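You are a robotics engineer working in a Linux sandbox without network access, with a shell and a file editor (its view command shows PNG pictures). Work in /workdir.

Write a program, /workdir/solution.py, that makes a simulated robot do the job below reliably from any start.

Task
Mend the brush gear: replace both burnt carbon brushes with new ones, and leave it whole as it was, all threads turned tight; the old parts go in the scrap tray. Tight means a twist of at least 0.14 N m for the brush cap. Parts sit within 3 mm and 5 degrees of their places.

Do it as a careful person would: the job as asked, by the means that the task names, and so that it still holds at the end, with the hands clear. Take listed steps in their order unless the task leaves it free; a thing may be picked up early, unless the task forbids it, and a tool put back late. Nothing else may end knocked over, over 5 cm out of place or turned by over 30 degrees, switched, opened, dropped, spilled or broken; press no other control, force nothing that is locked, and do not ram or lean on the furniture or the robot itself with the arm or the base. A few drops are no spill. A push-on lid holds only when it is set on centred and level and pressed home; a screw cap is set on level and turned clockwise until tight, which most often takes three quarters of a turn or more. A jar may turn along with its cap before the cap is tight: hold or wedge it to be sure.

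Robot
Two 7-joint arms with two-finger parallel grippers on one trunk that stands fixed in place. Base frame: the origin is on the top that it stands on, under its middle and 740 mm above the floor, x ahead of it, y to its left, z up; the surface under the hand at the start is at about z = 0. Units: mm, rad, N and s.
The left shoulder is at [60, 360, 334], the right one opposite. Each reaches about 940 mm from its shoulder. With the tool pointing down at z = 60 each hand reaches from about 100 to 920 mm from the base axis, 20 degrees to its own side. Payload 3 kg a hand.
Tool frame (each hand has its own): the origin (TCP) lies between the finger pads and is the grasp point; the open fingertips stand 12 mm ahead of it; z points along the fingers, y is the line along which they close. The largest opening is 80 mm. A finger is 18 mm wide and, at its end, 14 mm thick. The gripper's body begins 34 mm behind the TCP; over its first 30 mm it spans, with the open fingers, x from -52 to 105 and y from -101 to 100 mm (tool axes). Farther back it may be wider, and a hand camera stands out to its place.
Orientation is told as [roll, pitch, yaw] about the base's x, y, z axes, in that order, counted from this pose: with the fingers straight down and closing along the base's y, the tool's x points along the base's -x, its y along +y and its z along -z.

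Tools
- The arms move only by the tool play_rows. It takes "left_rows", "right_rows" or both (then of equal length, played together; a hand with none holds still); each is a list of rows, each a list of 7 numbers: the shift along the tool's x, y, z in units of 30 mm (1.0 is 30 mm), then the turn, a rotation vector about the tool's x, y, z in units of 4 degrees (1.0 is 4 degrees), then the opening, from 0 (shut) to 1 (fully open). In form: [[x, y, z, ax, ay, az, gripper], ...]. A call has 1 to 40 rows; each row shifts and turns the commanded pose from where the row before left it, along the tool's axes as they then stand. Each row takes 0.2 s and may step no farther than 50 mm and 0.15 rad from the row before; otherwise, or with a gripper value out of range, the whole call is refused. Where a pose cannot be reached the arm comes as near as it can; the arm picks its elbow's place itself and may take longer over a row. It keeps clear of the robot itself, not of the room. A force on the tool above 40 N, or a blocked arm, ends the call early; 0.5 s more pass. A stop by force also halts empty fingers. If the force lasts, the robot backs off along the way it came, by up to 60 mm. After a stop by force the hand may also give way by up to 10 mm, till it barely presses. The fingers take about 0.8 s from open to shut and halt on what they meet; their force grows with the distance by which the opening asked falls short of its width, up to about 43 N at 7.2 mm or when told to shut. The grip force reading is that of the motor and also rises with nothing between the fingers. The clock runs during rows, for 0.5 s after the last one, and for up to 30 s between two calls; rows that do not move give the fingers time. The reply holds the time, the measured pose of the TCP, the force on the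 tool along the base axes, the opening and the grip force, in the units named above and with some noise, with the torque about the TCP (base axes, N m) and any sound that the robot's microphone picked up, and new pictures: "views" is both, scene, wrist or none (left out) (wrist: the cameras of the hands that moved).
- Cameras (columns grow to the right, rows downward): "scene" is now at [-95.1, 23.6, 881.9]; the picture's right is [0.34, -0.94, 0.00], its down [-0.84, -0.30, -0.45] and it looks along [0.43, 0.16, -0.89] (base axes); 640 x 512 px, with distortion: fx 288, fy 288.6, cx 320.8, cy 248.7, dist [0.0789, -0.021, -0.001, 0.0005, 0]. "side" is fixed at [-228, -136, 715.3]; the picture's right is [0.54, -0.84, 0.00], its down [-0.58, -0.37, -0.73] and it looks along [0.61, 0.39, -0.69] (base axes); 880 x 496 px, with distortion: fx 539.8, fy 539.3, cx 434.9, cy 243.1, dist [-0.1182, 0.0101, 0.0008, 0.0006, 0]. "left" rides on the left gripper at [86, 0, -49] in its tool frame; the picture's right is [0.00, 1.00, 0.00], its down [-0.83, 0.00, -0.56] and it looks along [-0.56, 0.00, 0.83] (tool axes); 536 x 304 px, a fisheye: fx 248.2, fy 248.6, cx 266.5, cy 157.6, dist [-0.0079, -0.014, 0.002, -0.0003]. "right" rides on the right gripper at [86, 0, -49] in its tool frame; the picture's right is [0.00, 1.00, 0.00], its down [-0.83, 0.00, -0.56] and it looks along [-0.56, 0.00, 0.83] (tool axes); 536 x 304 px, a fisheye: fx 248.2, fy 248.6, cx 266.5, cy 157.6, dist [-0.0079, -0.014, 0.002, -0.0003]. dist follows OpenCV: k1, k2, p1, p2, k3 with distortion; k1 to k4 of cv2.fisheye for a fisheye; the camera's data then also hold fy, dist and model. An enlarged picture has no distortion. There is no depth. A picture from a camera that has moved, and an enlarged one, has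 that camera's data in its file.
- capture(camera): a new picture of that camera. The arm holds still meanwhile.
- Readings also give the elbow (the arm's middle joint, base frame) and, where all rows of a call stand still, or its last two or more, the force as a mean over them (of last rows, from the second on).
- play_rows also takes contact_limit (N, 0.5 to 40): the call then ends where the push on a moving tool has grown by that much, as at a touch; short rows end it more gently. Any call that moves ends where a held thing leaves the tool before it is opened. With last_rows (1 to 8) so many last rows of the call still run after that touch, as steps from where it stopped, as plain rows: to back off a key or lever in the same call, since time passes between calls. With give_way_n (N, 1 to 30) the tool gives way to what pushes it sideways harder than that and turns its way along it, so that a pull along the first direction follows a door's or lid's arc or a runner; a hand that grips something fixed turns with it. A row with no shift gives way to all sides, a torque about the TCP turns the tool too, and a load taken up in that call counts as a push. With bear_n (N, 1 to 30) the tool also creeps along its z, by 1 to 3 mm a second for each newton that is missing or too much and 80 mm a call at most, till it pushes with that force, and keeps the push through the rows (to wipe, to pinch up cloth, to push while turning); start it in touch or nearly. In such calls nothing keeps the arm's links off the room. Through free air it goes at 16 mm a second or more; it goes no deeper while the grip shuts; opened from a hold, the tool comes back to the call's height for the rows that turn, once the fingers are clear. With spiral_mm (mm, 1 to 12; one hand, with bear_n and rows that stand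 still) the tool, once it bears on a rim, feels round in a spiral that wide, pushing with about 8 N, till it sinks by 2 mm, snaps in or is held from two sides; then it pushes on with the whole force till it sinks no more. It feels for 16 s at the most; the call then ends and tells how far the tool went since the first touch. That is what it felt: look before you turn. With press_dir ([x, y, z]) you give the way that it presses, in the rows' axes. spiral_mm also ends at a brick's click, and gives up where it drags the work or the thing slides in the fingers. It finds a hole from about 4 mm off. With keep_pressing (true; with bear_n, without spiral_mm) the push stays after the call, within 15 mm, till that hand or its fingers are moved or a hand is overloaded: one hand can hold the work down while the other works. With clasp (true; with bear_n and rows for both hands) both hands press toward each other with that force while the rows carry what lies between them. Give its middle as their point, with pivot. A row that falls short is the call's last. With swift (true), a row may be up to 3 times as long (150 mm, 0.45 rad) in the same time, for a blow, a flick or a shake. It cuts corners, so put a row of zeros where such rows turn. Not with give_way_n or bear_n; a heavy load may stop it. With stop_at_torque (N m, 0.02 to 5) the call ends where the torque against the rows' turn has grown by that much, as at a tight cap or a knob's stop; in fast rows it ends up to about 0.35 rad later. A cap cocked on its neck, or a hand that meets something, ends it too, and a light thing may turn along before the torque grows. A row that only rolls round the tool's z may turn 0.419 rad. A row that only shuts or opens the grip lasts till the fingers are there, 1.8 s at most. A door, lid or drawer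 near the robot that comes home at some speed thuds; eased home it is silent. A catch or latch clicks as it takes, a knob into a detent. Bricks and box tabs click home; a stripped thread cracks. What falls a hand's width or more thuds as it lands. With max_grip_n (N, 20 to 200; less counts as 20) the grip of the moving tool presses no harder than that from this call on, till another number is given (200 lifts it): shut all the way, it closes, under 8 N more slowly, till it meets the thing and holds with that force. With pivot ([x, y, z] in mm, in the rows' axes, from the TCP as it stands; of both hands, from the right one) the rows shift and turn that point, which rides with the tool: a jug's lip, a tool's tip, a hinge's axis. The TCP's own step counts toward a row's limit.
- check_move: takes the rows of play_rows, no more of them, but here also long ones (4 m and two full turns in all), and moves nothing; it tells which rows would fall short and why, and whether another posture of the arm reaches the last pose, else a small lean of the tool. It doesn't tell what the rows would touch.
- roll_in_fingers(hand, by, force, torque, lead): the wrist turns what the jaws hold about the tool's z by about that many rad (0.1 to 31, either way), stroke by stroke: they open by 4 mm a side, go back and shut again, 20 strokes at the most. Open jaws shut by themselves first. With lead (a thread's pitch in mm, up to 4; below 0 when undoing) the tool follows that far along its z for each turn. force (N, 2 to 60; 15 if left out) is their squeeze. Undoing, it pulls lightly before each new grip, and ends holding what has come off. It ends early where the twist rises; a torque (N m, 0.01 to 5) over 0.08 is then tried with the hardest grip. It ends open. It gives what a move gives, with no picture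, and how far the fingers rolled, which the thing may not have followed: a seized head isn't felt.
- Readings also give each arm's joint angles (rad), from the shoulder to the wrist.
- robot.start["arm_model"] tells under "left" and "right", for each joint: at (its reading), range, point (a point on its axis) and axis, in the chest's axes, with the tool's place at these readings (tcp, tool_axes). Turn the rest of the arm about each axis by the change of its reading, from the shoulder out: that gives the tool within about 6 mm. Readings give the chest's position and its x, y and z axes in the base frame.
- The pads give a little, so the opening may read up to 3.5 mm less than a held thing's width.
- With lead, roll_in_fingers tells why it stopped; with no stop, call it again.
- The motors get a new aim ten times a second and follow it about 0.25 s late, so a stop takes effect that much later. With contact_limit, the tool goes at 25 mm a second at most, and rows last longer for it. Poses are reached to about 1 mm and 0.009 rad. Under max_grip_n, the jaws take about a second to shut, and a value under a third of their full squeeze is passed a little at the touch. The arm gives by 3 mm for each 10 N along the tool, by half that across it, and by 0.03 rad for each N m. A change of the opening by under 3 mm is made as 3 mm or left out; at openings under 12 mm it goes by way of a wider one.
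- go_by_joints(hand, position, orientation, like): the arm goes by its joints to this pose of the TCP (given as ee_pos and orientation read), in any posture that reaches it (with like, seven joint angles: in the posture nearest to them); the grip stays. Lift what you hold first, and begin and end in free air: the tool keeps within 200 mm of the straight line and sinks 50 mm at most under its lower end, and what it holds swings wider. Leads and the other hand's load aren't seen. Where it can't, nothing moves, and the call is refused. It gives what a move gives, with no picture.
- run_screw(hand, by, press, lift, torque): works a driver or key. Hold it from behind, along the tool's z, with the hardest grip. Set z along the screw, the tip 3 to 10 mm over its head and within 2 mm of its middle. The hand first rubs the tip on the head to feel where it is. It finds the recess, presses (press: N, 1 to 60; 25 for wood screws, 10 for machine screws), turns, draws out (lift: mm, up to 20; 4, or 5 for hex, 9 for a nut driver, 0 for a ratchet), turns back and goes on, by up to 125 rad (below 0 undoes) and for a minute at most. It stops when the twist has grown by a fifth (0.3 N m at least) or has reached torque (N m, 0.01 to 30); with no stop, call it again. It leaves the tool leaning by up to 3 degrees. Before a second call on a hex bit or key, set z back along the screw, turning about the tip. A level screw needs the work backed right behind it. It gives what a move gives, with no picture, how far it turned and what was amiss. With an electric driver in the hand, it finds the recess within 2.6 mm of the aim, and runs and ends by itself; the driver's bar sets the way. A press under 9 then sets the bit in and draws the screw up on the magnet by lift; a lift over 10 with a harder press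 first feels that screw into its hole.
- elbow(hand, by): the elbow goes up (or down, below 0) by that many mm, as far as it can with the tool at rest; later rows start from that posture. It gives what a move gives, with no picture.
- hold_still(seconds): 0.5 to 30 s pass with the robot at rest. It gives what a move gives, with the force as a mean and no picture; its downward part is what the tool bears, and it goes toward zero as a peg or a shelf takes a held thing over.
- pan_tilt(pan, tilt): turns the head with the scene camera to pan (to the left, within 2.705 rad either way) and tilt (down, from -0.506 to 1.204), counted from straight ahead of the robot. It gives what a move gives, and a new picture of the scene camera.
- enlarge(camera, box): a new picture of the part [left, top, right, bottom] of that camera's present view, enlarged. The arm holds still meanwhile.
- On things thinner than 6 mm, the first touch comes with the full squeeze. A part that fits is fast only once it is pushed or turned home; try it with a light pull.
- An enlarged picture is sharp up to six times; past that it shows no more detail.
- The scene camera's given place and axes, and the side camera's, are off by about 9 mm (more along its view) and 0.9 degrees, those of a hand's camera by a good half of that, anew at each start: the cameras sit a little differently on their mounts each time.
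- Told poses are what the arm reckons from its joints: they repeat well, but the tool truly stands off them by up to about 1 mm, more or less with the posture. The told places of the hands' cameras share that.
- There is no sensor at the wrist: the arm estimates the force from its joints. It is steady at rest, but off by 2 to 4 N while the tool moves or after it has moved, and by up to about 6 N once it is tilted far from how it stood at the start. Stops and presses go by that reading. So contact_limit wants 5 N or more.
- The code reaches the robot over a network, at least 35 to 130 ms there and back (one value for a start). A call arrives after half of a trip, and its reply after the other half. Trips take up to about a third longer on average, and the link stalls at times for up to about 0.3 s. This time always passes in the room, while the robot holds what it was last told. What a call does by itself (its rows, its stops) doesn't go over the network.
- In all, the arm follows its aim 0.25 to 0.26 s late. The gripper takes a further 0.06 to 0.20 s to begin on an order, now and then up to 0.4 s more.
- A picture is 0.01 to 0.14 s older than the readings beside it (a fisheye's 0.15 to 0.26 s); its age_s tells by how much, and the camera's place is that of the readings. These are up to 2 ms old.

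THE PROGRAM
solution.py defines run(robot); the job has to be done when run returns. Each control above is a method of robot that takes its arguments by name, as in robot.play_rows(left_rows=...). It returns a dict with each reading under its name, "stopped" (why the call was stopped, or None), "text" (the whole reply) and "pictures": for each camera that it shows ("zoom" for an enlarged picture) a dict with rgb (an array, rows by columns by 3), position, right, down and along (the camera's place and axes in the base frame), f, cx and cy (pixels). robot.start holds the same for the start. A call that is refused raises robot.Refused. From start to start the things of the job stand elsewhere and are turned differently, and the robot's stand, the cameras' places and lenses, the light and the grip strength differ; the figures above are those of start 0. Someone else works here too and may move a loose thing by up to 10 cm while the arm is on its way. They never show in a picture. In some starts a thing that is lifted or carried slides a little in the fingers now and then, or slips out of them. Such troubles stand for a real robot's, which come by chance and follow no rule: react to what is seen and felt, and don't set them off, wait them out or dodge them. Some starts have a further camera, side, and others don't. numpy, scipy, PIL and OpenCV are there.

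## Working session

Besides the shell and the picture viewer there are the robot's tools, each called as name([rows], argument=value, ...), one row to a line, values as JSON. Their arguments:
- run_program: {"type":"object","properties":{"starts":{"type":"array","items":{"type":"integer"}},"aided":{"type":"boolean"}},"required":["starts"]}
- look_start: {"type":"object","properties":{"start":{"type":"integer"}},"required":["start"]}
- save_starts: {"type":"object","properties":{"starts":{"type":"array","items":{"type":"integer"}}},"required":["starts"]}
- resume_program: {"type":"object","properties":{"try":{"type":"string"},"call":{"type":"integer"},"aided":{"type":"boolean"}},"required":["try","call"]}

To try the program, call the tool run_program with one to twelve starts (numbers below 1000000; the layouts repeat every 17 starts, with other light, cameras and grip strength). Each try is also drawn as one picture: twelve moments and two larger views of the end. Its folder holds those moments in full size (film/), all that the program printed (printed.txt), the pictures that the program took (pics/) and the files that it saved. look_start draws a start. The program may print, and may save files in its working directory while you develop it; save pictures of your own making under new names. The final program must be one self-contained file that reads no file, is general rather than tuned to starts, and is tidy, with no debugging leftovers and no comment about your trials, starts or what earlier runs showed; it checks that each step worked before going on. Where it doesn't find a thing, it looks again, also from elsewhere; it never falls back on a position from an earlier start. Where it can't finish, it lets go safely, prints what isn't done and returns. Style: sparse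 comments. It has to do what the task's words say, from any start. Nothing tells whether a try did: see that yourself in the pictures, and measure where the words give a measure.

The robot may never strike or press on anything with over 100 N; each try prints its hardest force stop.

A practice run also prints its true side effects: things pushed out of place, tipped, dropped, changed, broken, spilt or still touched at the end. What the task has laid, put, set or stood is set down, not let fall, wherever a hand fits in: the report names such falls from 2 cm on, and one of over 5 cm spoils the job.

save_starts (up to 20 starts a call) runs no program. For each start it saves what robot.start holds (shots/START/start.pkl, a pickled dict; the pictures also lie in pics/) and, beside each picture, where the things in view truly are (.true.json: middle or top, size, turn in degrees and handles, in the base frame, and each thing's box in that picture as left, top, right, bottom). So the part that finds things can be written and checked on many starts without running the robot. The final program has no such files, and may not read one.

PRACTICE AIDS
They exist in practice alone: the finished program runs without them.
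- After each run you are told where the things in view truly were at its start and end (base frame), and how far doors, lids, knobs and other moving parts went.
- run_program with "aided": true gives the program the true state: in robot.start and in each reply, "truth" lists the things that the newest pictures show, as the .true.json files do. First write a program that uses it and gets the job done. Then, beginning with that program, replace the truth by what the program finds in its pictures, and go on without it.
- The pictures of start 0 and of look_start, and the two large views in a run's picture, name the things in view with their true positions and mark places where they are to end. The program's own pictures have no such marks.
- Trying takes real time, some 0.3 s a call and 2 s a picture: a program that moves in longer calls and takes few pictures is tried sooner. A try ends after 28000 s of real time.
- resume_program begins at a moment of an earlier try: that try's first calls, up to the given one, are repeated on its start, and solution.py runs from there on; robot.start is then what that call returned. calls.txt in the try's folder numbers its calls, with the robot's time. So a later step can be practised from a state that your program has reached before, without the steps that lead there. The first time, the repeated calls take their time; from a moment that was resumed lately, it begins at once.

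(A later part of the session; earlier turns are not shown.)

```bash
cd /workdir && cat build.sh && wc -l dev/*.py && cat dev/job.py
```

```text
cd /workdir; cat dev/{geo,fit,shapes,coarse,calib,sight,room,arm,dbg,hand,job,dbg_end}.py > solution.py; python -m pyflakes solution.py 2>/dev/null || python -m py_compile solution.py
   189 dev/arm.py
    62 dev/base.py
    26 dev/calib.py
    34 dev/coarse.py
   124 dev/dbg.py
    11 dev/dbg_end.py
    28 dev/e1.py
    30 dev/e10.py
    49 dev/e11.py
    38 dev/e12.py
    25 dev/e13.py
    25 dev/e2.py
    32 dev/e3.py
    18 dev/e4.py
    26 dev/e5.py
    29 dev/e6.py
    29 dev/e7.py
    17 dev/e8.py
    30 dev/e9.py
   149 dev/fit.py
   132 dev/geo.py
   125 dev/geo_old.py
   365 dev/hand.py
   301 dev/job.py
    14 dev/k1.py
    12 dev/mont.py
    48 dev/off.py
   132 dev/room.py
    42 dev/shapes.py
   165 dev/sight.py
     7 dev/t1.py
    23 dev/t10.py
     9 dev/t11.py
    18 dev/t12.py
    36 dev/t13.py
    19 dev/t14.py
    16 dev/t15.py
    18 dev/t16.py
    33 dev/t17.py
    21 dev/t18.py
     5 dev/t19.py
     8 dev/t2.py
    58 dev/t3.py
    31 dev/t4.py
     9 dev/t5.py
    20 dev/t6.py
    11 dev/t7.py
    18 dev/t8.py
    14 dev/t9.py
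     6 dev/v1.py
     9 dev/v2.py
    16 dev/v3.py
    15 dev/v4.py
  2727 total


STROKE, TIGHT, GENTLE_GRIP = rad(270), 0.3, 28


class Job(Handler):
    def __init__(self, robot):
        super().__init__(robot)
        self.guard = self.tray = None
        self.caps, self.burnt, self.new = [], [], []

    def steps(self):
        yield "finding the parts", self.survey
        yield "standing the new brushes up", self.stand_up
        yield "taking off the guard", lambda: self.take_off(self.guard)
        for verb, step in (("unscrewing cap", lambda k: self.take_off(self.caps[k])), ("scrapping burnt brush", self.scrap),
                           ("fitting new brush", self.fit_brush), ("screwing on cap", self.screw_on)):
            for k in (0, 1):
                yield f"{verb} {k + 1}", functools.partial(step, k)
        yield "putting the guard back", self.put_on_guard
        yield "taking the hand away", lambda: self.travel(self.arm.goal(self.room.gear([0, 0, 260]), self.arm.here[3]))

    def park_left_arm(self):
        left = Arm(self.robot, "left")
        left.reach(*[np.r_[left.shoulder + 480 * vec(math.cos(a), math.sin(a)), 480, a, 0] for a in np.radians([30, 70, 110])],
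                   within=40)
        a = rad(152)
        with contextlib.suppress(self.robot.Refused):
            self.robot.go_by_joints(hand="left", position=[*(left.shoulder + 520 * vec(math.cos(a), math.sin(a))), 480],
                                    orientation=[0, 0, a], like=[-a, 0.1, 0, 1.5, 0, 1.4, 0])

    def spot(self):
        """Rough pose of the gear, from the head's camera."""
        for pan in (None, 0.0, 0.7, -0.5):
            if pan is not None:
                self.robot.pan_tilt(pan=pan, tilt=1.1)
            gear = spot_gear(View(self.robot.enlarge(camera="scene", box=[120, 60, 520, 420])["pictures"]["zoom"]))
            if gear is not None:
                return gear
        raise Trouble("the brush gear cannot be seen")

    def survey(self):
        arm = self.arm
        self.park_left_arm()
        arm.reach(shifted(arm.here, UP * max(0, 340 - arm.at.p[2])))
        rough = self.spot()
        views = self.shots(rough, APPROACH)
        ring = self.shots(rough, RING)
        views += self.shots(rough, BEYOND)
        gear = calibrate(ring, views, arm.mount, rough)
        if gear is None:
            raise Trouble("the brush gear cannot be made out")
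        views += ring
        room = self.room = Room(gear, np.median(np.vstack([v.soft[:380][v.clear[:380] > 0] for v in ring]), 0))
        self.guard = room.add(GUARD, gear, gear)
        self.caps, self.burnt = ([room.add(kind, seat, seat) for seat in (holder.moved(z * UP) for holder in room.holders)]
                                 for kind, z in ((CAP, CAP_SEAT), (BURNT, BRUSH_SEAT)))
        trace_pose("gear", self, GUARD, gear)
        for view in views:
            room.carve(view)
        for stations in ([], FURTHER):
            more = self.shots(gear, stations)
            views += more
            for view in more:
                room.carve(view)
            if self.tray is None:
                for pose in self.pick_out(views, TRAY, gear([120, 60, 0]), 400, 1):
                    self.tray = room.add(TRAY, pose)
                    room.bound[over(TRAY.shape[0], pose, room.cells, 7)] = 0
                    room.trim_leaflet()
            self.new += [room.add(NEW, pose) for pose in self.pick_out(views, NEW, gear([80, 80, 0]), 420, 2 - len(self.new))]
            if self.tray and len(self.new) == 2:
                break
        else:
            raise Trouble("the scrap tray and two new brushes cannot all be found")
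        for view in views:
            room.carve(view)
        # A brush behind the gear is fitted first, while the hand has most room there.
        self.new.sort(key=lambda brush: gear.local(brush.pose.p)[1])
        for thing in [self.tray] + self.new:
            trace_pose("seen", self, thing.kind, thing.pose)

    def stand_up(self):
        """Stands up the new brushes that lie, while the table and the tray are still empty."""
        def stand(brush):
            for _ in range(3):
                if upright(brush.pose) or not self.turn_up(brush):
                    return

        for brush in self.new:
            self.insist(brush, functools.partial(stand, brush))

    def seat_seen(self, thing, freedom):
        """The pose of a thing on its seat as a look shows it, or None."""
        box = thing.pose(thing.kind.corners)
        views = self.room.prepare([self.look(box.mean(0), thing.kind.size + 20)], thing)
        pose, share = max((fit(views, thing.kind.shape, thing.pose.moved(z * UP), freedom, 3) for z in (0, 4, 8)),
                          key=lambda found: found[1])
        trace_sits(self, thing, pose, share, rate(views, thing.kind, pose)[0])
        return pose if share > 0.4 else None

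    def sits(self, thing, felt):
        """Whether a thing is down on its seat: as a look shows it, or failing that as it was felt."""
        pose = self.seat_seen(thing, SEATED)
        return felt if pose is None else pose.p[2] < thing.seat.p[2] + 2.5

    def pull(self, thing):
        """Grips a thing on its seat and, if it is a cap, unscrews it."""
        arm, kind = self.arm, thing.kind
        yaw = arm.mid_yaw(thing.pose.p) - STROKE / 2 if kind is CAP else self.room.gear.yaw + HALF / 2 * (kind is not GUARD)
        width = kind.widths[kind is GUARD]
        arm.opening = width + 20
        self.travel(backed(arm.goal(thing.pose([0, 0, kind.hold]), yaw), HOVER))
        seen = self.seat_seen(thing, vec(2, 2, 0.3, 0, 0, 0))
        if seen is not None and np.linalg.norm(seen.p - thing.pose.p) < 4:
            thing.pose = thing.pose.moved((seen.p - thing.pose.p) * [1, 1, 0])
            thing.seat = thing.seat.moved((seen.p - thing.seat.p) * [1, 1, 0])
        self.seize(thing, arm.goal(thing.pose([0, 0, kind.hold]), yaw), width)
        if kind is CAP:
            self.unscrew()

    def unscrew(self):
        arm = self.arm
        for stroke in range(12):
            arm.roll(-STROKE, CAP_LEAD)
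            if stroke >= 3:
                z = arm.at.p[2]
                arm.slide(4 * UP, 2)
                if arm.at.p[2] > z + 2.5:
                    return
                arm.slide(-4 * UP, 2)
            arm.open(46)
            arm.roll(STROKE)
            arm.shut(CAP.widths[0])
        self.let_go(arm.width)
        raise Trouble("a cap does not come off")

    def take_off(self, thing):
        def attempt():
            if thing.seated:
                self.pull(thing)
            elif self.room.on_plate(thing.pose(thing.kind.corners), 5).any():
                self.fetch(thing, rad(35))
            if self.held:
                self.park()

        self.insist(thing, attempt)

    def in_tray(self, thing):
        return over(TRAY.shape[0], self.tray.pose, thing.pose(thing.kind.corners), 4).all()

    def scrap(self, k):
        brush, was_set_down = self.burnt[k], []

        def attempt():
            if brush.seated:
                self.pull(brush)
            elif was_set_down and self.in_tray(brush) or not self.take(brush, self.level_grips):
                if self.in_tray(brush):
                    return
                raise Trouble("the hand cannot get at a burnt brush")
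            rest = squared((self.arm.at * self.grip).R, UP)
            self.check_tray()
            side = (-1, 1)[k]
            self.park(rest, self.tray.pose([(side * x, y, TRAY_FLOOR) for y in (0, 14, -14) for x in (26, 36, 10, -10, -26)]))
            was_set_down.append(True)
            brush.pose = self.glance(BURNT, brush.pose, 9, brush) or self.miss(brush)

        self.insist(brush, attempt)
        brush.seat = None

    def miss(self, thing):
        raise Lost(f"a {thing.kind.name} is not where it was set down")

    def check_tray(self):
        """Looks at the tray from above; if it has been moved, finds it and what is in it again."""
        tray, was = self.tray, self.tray.pose
        inside = [brush for brush in self.burnt if brush.pose and self.in_tray(brush)]
        self.travel(self.arm.goal(was([0, 0, 150]), self.arm.here[3]))
        seen = self.glance(TRAY, was, 16, tray)
        if seen is None:
            self.find(tray)
        else:
            tray.pose = seen
        for brush in inside:
            brush.pose = tray.pose * was.inv() * brush.pose

    def mount(self, thing, attempt, lean=0.0):
        """Fetches a thing and tries to seat it; after a miss it is set down and taken anew."""
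        def persist():
            for _ in range(5):
                if thing.seated:
                    self.pull(thing)
                    self.park()
                self.fetch(thing, lean)
                if attempt():
                    return
                trace_note("MISS", thing.kind.name)
                if self.held:
                    self.park()
            raise Trouble(f"a {thing.kind.name} does not go home")

        self.insist(thing, persist)

    def fit_brush(self, k):
        arm, brush, holder = self.arm, self.new[k], self.room.holders[k]
        brush.seat = holder.moved(BRUSH_SEAT * UP)

        def push_in():
            seat = max((brush.seat * flat(0, 0, 0, turn) for turn in (0, HALF)),
                       key=lambda pose: arm.roll_margin(self.goal_for(pose)))
            view = self.hover(seat, 54)
            if view is None:
                return False
            slot, share = fit([view], HOLDER, holder, vec(2, 2, 0, 0, 0, 0), 2)
            trace_holder(self, k, slot, share)
            goal = self.goal_for(seat.moved((slot.p - holder.p) * (share > 0.5)))
            arm.go(shifted(goal, 43 * UP), step=10)
            arm.go(shifted(goal, 34 * UP), step=5, contact_limit=8)
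            arm.go(shifted(goal, -2 * UP), step=2, contact_limit=6)
            if arm.at.p[2] > goal[2] + 3:
                arm.play(arm.still(2), bear_n=10, spiral_mm=3, press_dir=(-UP @ arm.axes).tolist())
            if arm.at.p[2] > goal[2] + 6:
                return False
            felt, brush.pose = arm.at.p[2] < goal[2] + 3, brush.seat
            self.let_go(arm.width)
            return self.sits(brush, felt)

        self.mount(brush, push_in, rad(25))

    def screw_on(self, k):
        arm, cap = self.arm, self.caps[k]
        seat = cap.seat
        start = arm.mid_yaw(seat.p) + STROKE / 2

        def set_on():
            turned = Pose(seat.p, rot_z(start - self.goal_for(seat)[3]) @ seat.R)
            if self.hover(turned, 42) is None:
                return False
            goal = self.goal_for(turned)
            if not arm.go(shifted(goal, 28 * UP), step=5, contact_limit=8):
                arm.go(shifted(goal, 4 * UP), step=2, contact_limit=5)
            if arm.at.p[2] > goal[2] + 13:
                return False
            cap.pose = seat
            turns = self.tighten(seat, start)
            self.let_go(CAP.widths[0] - 9)
            return turns is not None and self.sits(cap, turns > 2.3)

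        self.mount(cap, set_on)

    def tighten(self, seat, start):
        """Turns a cap till the twist stops it twice running; returns how many turns it took, or None."""
        arm, stops, turned = self.arm, 0, 0.0
        for stroke in range(10):
            arm.shut(CAP.widths[0], GENTLE_GRIP)
            stopped = arm.roll(STROKE, 0, 0.41 if stroke < 3 and not stops else 0.2, bear_n=5, stop_at_torque=TIGHT)
            turn = start - arm.here[3]
            turned += turn / FULL
            stops = 0 if not stopped else stops + 1 if turn < rad(35) else 1
            arm.open(46)
            if stops > 1:
                trace_note("turned", turned)
                return turned
            arm.roll(-turn)
            arm.go(np.r_[seat([0, 0, CAP.hold + max(0, 7 - 1.5 * stroke)]), start, 0])
        return None

    def put_on_guard(self):
        arm, guard = self.arm, self.guard

        def press_on():
            if self.hover(guard.seat, 54) is None:
                return False
            goal = self.goal_for(guard.seat)
            arm.go(shifted(goal, 44 * UP), step=10)
            if arm.go(shifted(goal, 10 * UP), step=5, contact_limit=8):
                return False
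            arm.play(arm.still(12), bear_n=28)
            if "snap" not in arm.reply["text"] and arm.at.p[2] > goal[2] + 1.5:
                return False
            guard.pose = guard.seat
            self.let_go(arm.width, 70)
            return self.sits(guard, True)

        self.mount(guard, press_on)


def run(robot):
    job = Job(robot)
    steps = list(job.steps())
    for done, (name, step) in enumerate(steps):
        trace_step(job, name)
        try:
            step()
        except (Trouble, robot.Refused) as why:
            trace_error()
            job.give_up()
            print(f"Stopped: {why}. Not done: {', '.join(name for name, _ in steps[done:])}.")
            return
    trace_step(job, "end")
```

```bash
cd /workdir && cat dev/hand.py dev/arm.py
```

```text
CLEAR, HOVER, SLANT = 14.0, 48.0, rad(50)
APPROACH = [(40, -200, 340, 90), (0, 0, 340, 0)]
RING = [(0, 0, 230, yaw) for yaw in (-80, 5, 95, 185)]
BEYOND = [(230, 90, 290, 170), (130, 150, 290, 60)]
FURTHER = [(-20, 190, 290, -60), (-120, 60, 290, 100), (330, 150, 290, 20), (200, 260, 290, 0), (-150, -80, 340, 0)]


def upright(pose):
    return pose.R[2, 2] > 0.9


def squared(R, way):
    """The nearest orientation that has one of its axes along `way`."""
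    axis = max([*R.T, *-R.T], key=lambda a: a @ way)
    return Rotation.align_vectors([way], [axis])[0].as_matrix() @ R


def aligned(pose, was):
    """Of two poses that look alike, half a turn apart, the one nearer to how the thing was."""
    return pose if pose.R[:, 0] @ was.R[:, 0] >= 0 else pose * flat(0, 0, 0, HALF)


def apart(one, other):
    return np.linalg.norm((one - other) * [1, 1, 1, 40, 40])


class Handler:
    """Finds, takes, carries and sets down loose things with one hand."""

    def __init__(self, robot):
        self.robot, self.arm = robot, Arm(robot, "right")
        self.room = self.held = self.grip = None

    @property
    def load(self):
        return None if self.held is None else self.grip(self.held.kind.skin)

    def route(self, goal, *then):
        """Goals that lead over everything to a goal, from which the arm can go on to `then`; or None."""
        arm, here = self.arm, self.arm.here
        gap = self.room.gauge(max(arm.width, arm.opening), self.load, margin=6)
        hub = np.r_[self.room.gear([40, 20, 200]), (here[3] + goal[3]) / 2, 0]
        leave, enter = (shifted(end, way * min(1, 100 / (np.linalg.norm(way) + 1)))
                        for end in (here, goal) for way in [(hub - end)[:3] * [1, 1, 0]])
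        misses = 0
        for via in ([], [leave, enter], [np.r_[here[:3], goal[3:]]], [np.r_[goal[:3], here[3:]]],
                    [leave], [enter], [leave, hub, enter]):
            stops, path = [here, *via, goal], []
            for leg in np.array(list(zip(stops, stops[1:]))):
                leg[:, 2] = leg[:, 2].max()
                line = np.linspace(*leg, 2 + int(np.abs((leg[1] - leg[0]) * [1, 1, 1, 110, 110]).max() / 9))
                path += [shifted(end, max(0, CLEAR - min(map(gap, line))) * UP) for end in leg[:1]]
                path += [np.r_[leg[1, :2], path[-1][2], leg[1, 3:]]]
            if max(stop[2] for stop in path) < 400:
                short = arm.shortfalls(*path, goal, *then)
                if not any(short):
                    return path + [goal]
                misses += short[-1]
                if misses > 1:
                    break
        return None

    def travel(self, goal):
        """Lifts what is held clear, and goes to a goal; where the arm is blocked, once more higher up."""
        arm = self.arm
        if self.held:
            rise = 12 - self.room.gauge(arm.width, self.load)(arm.here)
            if rise > 2:
                arm.slide(rise * UP, math.ceil(rise / 6))
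        for last_try in (False, True):
            path = self.route(goal)
            if path is None:
                raise Trouble("there is no way to where the hand is needed")
            try:
                return arm.reach(*path)
            except Blocked:
                if last_try:
                    raise
                arm.go(shifted(arm.here, 70 * UP), step=20)

    def shots(self, frame, stations):
        """Wide views from those of some stations (x, y, z, yaw in a frame) that the arm can reach."""
        views = []
        for *at, yaw in stations:
            goal = self.arm.goal(frame(at), frame.yaw + rad(yaw))
            path = self.route(goal) if self.room else None if any(self.arm.shortfalls(goal)) else [goal]
            if path:
                self.arm.reach(*path, within=60)
                views.append(self.look())
        return views

    def look(self, at=None, size=0.0):
        view = self.arm.look(at, size)
        if self.held:
            view.cover(self.arm.at(self.load))
        return view

    def glance(self, kind, pose, span, but=None):
        """Looks from where the hand is for a thing near a pose; returns where it is, or None."""
        box = pose(kind.corners)
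        views = self.room.prepare([self.look(box.mean(0), 1.3 * kind.size + span + 15)], but)
        found, score = match(views, kind, pose.p * [1, 1, 0], box[:, 2].min(), span)
        trace_glance(self, kind, pose, found, score)
        unmoved = but is not None and score > 0 and np.linalg.norm(found.p - pose.p) < 3
        return aligned(found, pose) if score > (0.15 if unmoved else SURE if kind is TRAY else 0.36) else None

    def look_closely(self, kind, pose):
        """Goes to see whether a thing really rests about there."""
        arm, box = self.arm, pose(kind.corners)
        for turn in (0, 80, -80):
            yaw = arm.heading(pose.p) + rad(turn)
            for back in (40, 110):
                at = np.r_[box.mean(0)[:2], box[:, 2].max()] + rot_z(yaw) @ [-back, 0, 70 + kind.size + back / 2]
                path = self.route(arm.goal(at, yaw, -rad(back - 40) / 4))
                if path:
                    arm.reach(*path, within=30)
                    found = self.glance(kind, pose, 12)
                    if found:
                        return found
                    break
        return None

    def pick_out(self, views, kind, middle, radius, count):
        """Poses of up to `count` things in some views; doubtful ones are looked at closely."""
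        poses = []
        for pose, score in search(self.room.prepare(views), kind, self.room, middle, radius, count):
            if len(poses) < count:
                pose = pose if score > SURE else self.look_closely(kind, pose)
                if pose is not None and all(np.linalg.norm(pose.p - other.p) > 11 for other in poses):
                    poses.append(pose)
        return poses

    def on_seat(self, views, thing):
        """The pose at which some views show a thing on or just above its seat, or None."""
        shifts = np.outer(np.arange(0, 13, 2), UP)
        score = rate(self.room.prepare(views, thing), thing.kind, thing.seat, shifts)
        trace_note("on seat", score.max(), score.argmax())
        return thing.seat.moved(shifts[score.argmax()]) if score.max() > 0.36 else None

    def find(self, thing):
        """Looks for a thing that has got away, first round where it was and then everywhere."""
        arm, gear = self.arm, self.room.gear
        was, thing.pose = thing.pose or arm.at * self.grip, None
        if self.held is thing:
            self.held = None
        if self.held is None:
            arm.open(80)
        trace_pose("lost", self, thing.kind, was)
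        around = [(-50, 0, 250, 0), (-30, -40, 250, 100), (-30, 40, 250, -80)]
        rounds = [(flat(*was.p[:2], 0, arm.heading(was.p)), around, was.p, 200),
                  (gear, RING[::3] + BEYOND + APPROACH[::-1], gear([60, 60, 0]), 420), (gear, FURTHER, gear([60, 60, 0]), 480)]
        views = []
        for frame, stations, middle, radius in rounds:
            views += self.shots(frame, stations)
            seated = thing.seat and views and self.on_seat(views, thing)
            for pose in [seated] if seated else self.pick_out(views, thing.kind, middle, radius, 1):
                thing.pose = aligned(pose, was)
                trace_pose("found", self, thing.kind, thing.pose)
                return
        raise Trouble(f"a {thing.kind.name} cannot be found")

    def level_grips(self, thing):
        """Grips from above, as (cost, goal, width, extra opening); the jaws square what they take askew."""
        arm, kind, pose = self.arm, thing.kind, thing.pose
        if kind.round:
            ways = [(arm.mid_yaw(pose.p) + rad(turn), kind.widths[0], 0, 0) for turn in range(-120, 121, 30)]
        else:
            ways = [(math.atan2(side[1], side[0]) + turn + rad(skew), width, abs(skew) / 3, axis / 2 + abs(skew) / 8)
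                    for axis, (side, width) in enumerate(zip(pose.R.T, kind.widths)) if width and abs(side[2]) < 0.3
                    for turn in (HALF / 2, -HALF / 2)
                    for skew in ((0, 15, -15, 28, -28) if kind is not GUARD and not (axis and upright(pose)) else (0,))]
        if upright(pose):
            places = [(pose([0, 0, kind.hold]), 0)]
        else:
            z = max(pose.p[2], pose(kind.corners)[:, 2].min() + 15)
            places = [(np.r_[pose([0, 0, along])[:2], z], abs(along) / 12) for along in range(-16, 17, 4)]
        return [(cost + more + abs(pitch) / 8, arm.goal(at, yaw, rad(pitch)), width, extra)
                for at, more in places for yaw, width, extra, cost in ways for pitch in (0, 12, -12, 25, -25, 35, -35)]

    def slanted_grips(self, thing):
        """The grip that lets the wrist stand a lying thing on its foot."""
        kind, pose = thing.kind, thing.pose
        at = np.r_[pose([0, 0, kind.corners[:, 2].max() - 6])[:2], max(pose.p[2], pose(kind.corners)[:, 2].min() + 16.5)]
        width = kind.widths[int(abs(pose.R[2, 1]) < abs(pose.R[2, 0]))]
        return [(0, self.arm.goal(at, math.atan2(pose.R[1, 2], pose.R[0, 2]), SLANT), width, 0)]

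    def plan_grip(self, thing, grips):
        """The handiest of some grips that has room and is in reach, with the way there."""
        arm, ranked = self.arm, []
        gauge = functools.cache(lambda opening: self.room.gauge(opening, but=thing))
        for cost, goal, width, extra in grips(thing):
            for play in (24, 12) if arm.roll_margin(goal) > -0.1 else ():
                gap = min(gauge(width + extra + play)(backed(goal, back)) for back in (0, 15, 30))
                if gap > 0.5:
                    cost += (play < 20) + max(0, 8 - gap) / 16 + 2 * max(0, 0.4 - arm.roll_margin(goal))
                    ranked.append((cost + 0.1 * abs(goal[3] - arm.here[3]), goal, width + extra + play))
                    break
        trace_note("grips", len(ranked))
        for _, goal, opening in sorted(ranked, key=lambda r: r[0])[:40]:
            path = self.route(backed(goal, HOVER), goal)
            if path:
                return path, goal, opening
        return None

    def take(self, thing, grips):
        """Grips a thing after a last look at it; False if none of the grips will do."""
        arm = self.arm
        for _ in range(4):
            plan = self.plan_grip(thing, grips)
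            if plan is None:
                return False
            path, planned, arm.opening = plan
            arm.reach(*path)
            was, pose = thing.pose, self.glance(thing.kind, thing.pose, 9, thing)
            if pose is None:
                break
            thing.pose = pose
            if upright(pose) == upright(was):
                _, goal, width, _ = min(grips(thing), key=lambda grip: apart(grip[1], planned))
                if apart(goal, planned) < 6:
                    self.seize(thing, goal, width)
                    return True
        raise Lost(f"a {thing.kind.name} is not in its place")

    def seize(self, thing, goal, width):
        arm = self.arm
        try:
            arm.go(backed(goal, 30))
            if arm.go(goal, step=5, contact_limit=12) or np.linalg.norm(arm.at.p - goal[:3]) > 3:
                raise Lost(f"the fingers cannot get round a {thing.kind.name}")
            arm.shut(width)
        except Lost:
            self.let_go(width)
            raise
        grip = arm.at.inv() * thing.pose
        # The jaws centre and square what they shut on.
        self.held, self.grip = thing, Pose(grip.p * [1, 0, 1], grip.R if thing.kind.round else squared(grip.R, vec(0, 1, 0)))
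        thing.pose = None

    def let_go(self, width, back=40):
        self.arm.open(width + 18)
        self.held = None
        self.arm.go(backed(self.arm.here, back), step=20)

    def goal_for(self, pose):
        return self.arm.goal_of(pose * self.grip.inv())

    def hover(self, pose, height):
        """Brings the held thing over a pose and looks at it; returns the view, or None if it has slid in the fingers."""
        arm, kind = self.arm, self.held.kind
        self.travel(shifted(self.goal_for(pose), height * UP))
        view = arm.look(arm.at(self.load).mean(0), 1.3 * kind.size + 22)
        paint(view, self.room.tint)
        own = copy.copy(view)
        own.told, own.levels = arm.at.inv() * view.told, {1: own}
        grip, slid = in_hand(own, kind, self.grip)
        trace_grip(self, grip, slid)
        self.grip = grip
        view.cover(arm.at(self.load))
        return None if slid else view

    def set_down(self, pose):
        """Lowers the held thing till it bears at a pose and lets go; False if it has slid or met something."""
        arm, thing = self.arm, self.held
        if not self.hover(pose, 22):
            return False
        goal = self.goal_for(pose)
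        if not arm.go(shifted(goal, 6 * UP), step=5, contact_limit=8):
            arm.go(shifted(goal, -10 * UP), step=1.5, contact_limit=6)
        if arm.at.p[2] > goal[2] + 12:
            self.room.bound[np.linalg.norm((self.room.cells - pose.p)[..., :2], axis=-1) < thing.kind.size] = LOW
            return False
        thing.pose = pose
        self.let_go(arm.width)
        return True

    def table_places(self):
        """Open places on the table; first those that are near and keep the arm off the robot's body."""
        arm, size = self.arm, min(self.held.kind.size, 25)
        pts, room = self.room.open_places()
        way = pts[:, :2] - arm.shoulder
        far = np.linalg.norm(way, axis=1)
        off_pole = abs(way @ (arm.shoulder[::-1] * [-1, 1])) / (far + 1)
        off_arm = np.linalg.norm(pts[:, :2] - arm.shoulder * [1, -1], axis=1)
        cost = (np.linalg.norm(pts - self.room.gear([0, 80, 0]), axis=1) - 3 * np.minimum(room, size + 30)
                + 10 * np.maximum(0, 130 - off_pole) + 5 * np.maximum(0, 220 - off_arm))
        good = (room > size + 12) & (far > 300) & (far < 770)
        return pts[good][cost[good].argsort()]

    def spots(self, places, rest, suits):
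        """Resting poses for the held thing that leave the hand room, a few for each neighbourhood."""
        arm, kind = self.arm, self.held.kind
        gap, room_for = self.room.gauge(arm.width + 24, margin=3), self.room.gauge(0, self.load, margin=9)
        yaws = arm.here[3] + np.radians([0, 45, -45, 90, -90, 135, -135, 180]) - self.goal_for(kind.resting(0, 0, 0, 0, rest))[3]
        tried = []
        for at in places:
            if all(math.dist(at, other) > 40 for other in tried):
                poses = [pose for pose in (kind.resting(*at, yaw, rest) for yaw in yaws) for goal in [self.goal_for(pose)]
                         if arm.roll_margin(goal) > 0.3 and gap(goal) > 1 and room_for(goal) > -3 and suits(pose)]
                tried += [at] * bool(poses)
                yield from poses[:2]

    def park(self, rest=ON_END, places=None, suits=lambda pose: True):
        """Sets the held thing down at the first of some places that will do; by default on the open table."""
        for _ in range(5):
            for pose in self.spots(self.table_places() if places is None else places, rest, suits):
                goal = self.goal_for(pose)
                if self.route(shifted(goal, 22 * UP), goal, backed(goal, HOVER)):
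                    if self.set_down(pose):
                        return
                    break
        raise Trouble(f"there is no room to set a {self.held.kind.name} down")

    def turn_up(self, thing):
        """Stands a lying thing up or, where the hand has no room for that, lays it where it has."""
        def erectable(pose):
            goal = self.slanted_grips(Thing(thing.kind, pose))[0][1]
            return math.cos(goal[3] - arm.heading(goal)) < 0.3 and arm.roll_margin(goal) > 0.4 and gap(goal) > 1.5

        arm = self.arm
        if self.take(thing, self.slanted_grips):
            self.park()
        elif self.take(thing, self.level_grips):
            gap = self.room.gauge(45, margin=6)
            self.park(squared((arm.at * self.grip).R, UP), suits=erectable)
        else:
            return False
        return True

    def fetch(self, thing, lean=0.0):
        """Takes a thing upright in a hand that leans by `lean` at most, setting it down in between if need be."""
        for _ in range(6):
            if not (self.take(thing, self.level_grips) if upright(thing.pose) else self.turn_up(thing)):
                raise Trouble(f"the hand cannot get at a {thing.kind.name}")
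            if self.held:
                pose = self.arm.at * self.grip
                if upright(pose) and abs(self.arm.here[4]) < lean + 0.05:
                    return
                self.park(squared(pose.R, UP))
        raise Trouble(f"a {thing.kind.name} cannot be stood up")

    def insist(self, thing, action):
        """Does something with a thing; whenever the thing gets away, finds it and begins again."""
        for _ in range(6):
            try:
                return action()
            except Lost as why:
                trace_note("LOST", why)
                self.find(thing)
        raise Trouble(f"a {thing.kind.name} keeps getting away")

    def give_up(self):
        """Sets down what is held, if need be right where it is, and takes the hand away."""
        arm = self.arm
        with contextlib.suppress(Trouble, self.robot.Refused):
            if self.held and arm.span:
                self.park(squared((arm.at * self.grip).R, UP))
        with contextlib.suppress(Trouble, self.robot.Refused):
            if self.held and arm.span:
                arm.go(np.r_[arm.at.p[:2], 12, arm.here[3:]], step=4, contact_limit=6)
        with contextlib.suppress(Trouble, self.robot.Refused):
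            arm.open(max(arm.opening, arm.width + 18))
            arm.go(shifted(arm.here, max(0, 260 - arm.at.p[2]) * UP), step=20)


FINGER = np.array([(x, y, z) for x in (-10, 10) for y, z in ((0, 13), (15, 13), (50, -34), (8, -34), (0, -10))], float)


class Trouble(Exception):
    """The job cannot go on."""


class Lost(Trouble):
    """A thing is not where it should be: gone from its place or from the fingers."""


class Blocked(Trouble):
    """The arm has not got to where it was sent."""


def tool(goal):
    """Tool pose of a goal [x, y, z, yaw, pitch]; a positive pitch raises the camera's side."""
    return Pose(goal[:3], rot_z(goal[3]) @ rotvec([0, goal[4], 0]) @ DOWN0)


def shifted(goal, shift):
    return np.r_[goal[:3] + shift, goal[3:]]


def backed(goal, by):
    return shifted(goal, -by * tool(goal).R[:, 2])


class Arm:
    def __init__(self, robot, side):
        self.robot, self.side = robot, side
        model = robot.start["arm_model"][side]
        self.shoulder = vec(*model["point"][0][:2])
        self.roll_range = model["range"][6]
        self.mount, self.span = np.zeros(6), None
        self.read(robot.start)
        self.axes = self.at.R
        pic = robot.start["pictures"][side]
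        self.lens = self.at.inv() * camera_pose(pic)
        self.lens_f, self.lens_centre, self.frame = pic["f"], vec(pic["cx"], pic["cy"]), vec(*pic["rgb"].shape[1::-1])
        self.opening = 80.0

    def read(self, reply):
        turn = Rotation.from_euler("xyz", reply[self.side + "_orientation"]).as_matrix()
        self.at = Pose(reply[self.side + "_ee_pos"], turn @ DOWN0)
        self.width = reply[self.side + "_width"]
        self.force = vec(*reply[self.side + "_force"])
        self.torque = vec(*reply[self.side + "_wrist_torque"])
        self.elbow = vec(*reply[self.side + "_elbow"])
        self.joints = reply[self.side + "_joint angles"]
        self.reply = reply
        return reply

    def heading(self, p):
        return math.atan2(p[1] - self.shoulder[1], p[0] - self.shoulder[0])

    def mid_yaw(self, p):
        return self.heading(p) - np.mean(self.roll_range)

    def goal(self, p, yaw, pitch=0.0):
        mid = self.mid_yaw(p)
        return np.r_[p, mid + wrap(yaw - mid), pitch]

    def goal_of(self, pose):
        R = pose.R @ DOWN0
        return self.goal(pose.p, math.atan2(-R[0, 1], R[1, 1]), math.atan2(-R[2, 0], R[2, 2]))

    def roll_margin(self, goal):
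        return np.ptp(self.roll_range) / 2 - abs(goal[3] - self.mid_yaw(goal))

    @property
    def here(self):
        goal = self.goal_of(Pose(self.at.p, self.axes))
        near = self.heading(self.at.p) - self.joints[6]
        goal[3] = near + wrap(goal[3] - near)
        return goal

    def rows(self, goals, step=45.0, turn=0.14, pause=0):
        rows, last, pose = [], self.here, Pose(self.at.p, self.axes)
        for goal in goals:
            d = goal - last
            if goal is not goals[-1] and np.abs(d * [1, 1, 1, 50, 50]).max() < 0.5:
                continue
            count = math.ceil(max(np.linalg.norm(d[:3]) / step, np.hypot(*d[3:]) / turn, 1e-6))
            for i in range(1, count + 1):
                nxt = tool(last + d * i / count)
                hop = pose.inv() * nxt
                spin = Rotation.from_matrix(hop.R).as_rotvec()
                rows.append([*(hop.p / 30), *(spin / rad(4)), self.opening / 80])
                pose = nxt
            last = goal
            rows += self.still(pause)
        return rows

    def play(self, rows, **options):
        """Plays rows; returns why they were stopped, or None."""
        rows = np.array(rows, float).tolist()
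        for i in range(0, len(rows), 40):
            part = rows[i:i + 40]
            stopped = self.read(self.robot.play_rows(**{self.side + "_rows": part}, **options))["stopped"]
            for row in part:
                self.axes = self.axes @ rotvec(vec(*row[3:6]) * rad(4))
            off = Rotation.from_matrix(self.axes.T @ self.at.R).magnitude()
            if off > 0.03 or "now the measured one" in self.reply["text"]:
                self.axes = self.at.R
            trace(self, part, options)
            if self.span and self.width < self.span - 4:
                self.span = None
                raise Lost("a part has slipped from the fingers")
            if stopped:
                return stopped
        return None

    def shortfalls(self, *goals):
        """For each row of a way through some goals, whether the arm would fall short of it."""
        if min(self.roll_margin(goal) for goal in goals) < -0.3:
            return [True]
        rows = np.array(self.rows(goals, 150.0, 0.7)).tolist()
        try:
            short = self.robot.check_move(**{self.side + "_rows": rows}).get(self.side + " hand would fall short", "")
        except self.robot.Refused:
            return [True]
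        trace_short(goals, short)
        return [str(i + 1) in re.findall(r"\d+", short.split("(")[0]) for i in range(len(rows))]

    def go(self, *goals, step=45.0, **options):
        return self.play(self.rows(goals, step), **options)

    def elbow_is_out(self):
        return abs((self.elbow[:2] - self.shoulder) @ rot_z(self.heading(self.at.p))[:2, 1]) > 115

    def reach(self, *goals, within=4.0):
        """Goes through free air and makes sure that it has arrived."""
        rows, stopped = self.rows(goals, pause=1), None
        # An elbow that has swung out round the robot's body would meet the wall: it is raised bit by bit.
        while rows and not stopped and self.elbow_is_out():
            self.read(self.robot.elbow(hand=self.side, by=300))
            stopped = self.play([rows.pop(0)])
        stopped = stopped or self.play(rows)
        for _ in range(2):
            off = abs(self.here - goals[-1])
            if not stopped and (np.linalg.norm(off[:3]) > within / 2 or off[3:].max() > 0.02):
                stopped = self.play(self.rows(goals[-1:], pause=1))
        if stopped or np.linalg.norm(self.at.p - goals[-1][:3]) > within:
            raise Blocked("the arm cannot get to where it is needed")

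    def still(self, count=1):
        return [[0, 0, 0, 0, 0, 0, self.opening / 80]] * count

    def open(self, opening):
        self.span = None
        if abs(opening - self.opening) > 1:
            self.opening = min(opening, 80.0)
            self.play(self.still())

    def shut(self, span, force=200):
        """Grips something that should be `span` wide."""
        self.opening = 0.0
        self.play(self.still(2), max_grip_n=force)
        if abs(self.width - span) > 3:
            raise Lost("the fingers have missed a part")
        self.span = span

    def slide(self, shift, count, **options):
        """Shifts the commanded pose, whatever the tool's own may be."""
        return self.play([[*(shift @ self.axes / 30 / count), 0, 0, 0, self.opening / 80]] * count, **options)

    def roll(self, angle, lead=0.0, rate=0.41, **options):
        """Turns the tool about its own axis, clockwise as seen from behind, following a thread's lead."""
        count = math.ceil(abs(angle) / rate)
        row = [0, 0, lead * angle / FULL / count / 30, 0, 0, angle / count / rad(4), self.opening / 80]
        return self.play([row] * count, **options)

    def look(self, at=None, size=0.0):
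        """An enlarged picture of the hand's camera: wide, or of what lies within `size` of a point."""
        middle, half = self.lens_centre, 150.0
        if at is not None:
            q = (self.at * self.lens * Pose(self.mount[:3], rotvec(self.mount[3:]))).local(at)
            off = np.hypot(q[0], q[1]) + 1e-6
            middle = middle + self.lens_f * math.atan2(off, q[2]) * q[:2] / off
            half = np.clip(self.lens_f * math.atan(size / np.linalg.norm(q)), 45, half)
        middle = np.clip(middle, half, self.frame - half)
        box = np.r_[middle - half, middle + half].round().astype(int).tolist()
        view = View(self.robot.enlarge(camera=self.side, box=box)["pictures"]["zoom"], self.mount)
        for side in (-1, 1):
            view.cover(self.at((FINGER + [0, self.width / 2, 0]) * [1, side, 1]))
        return view
```

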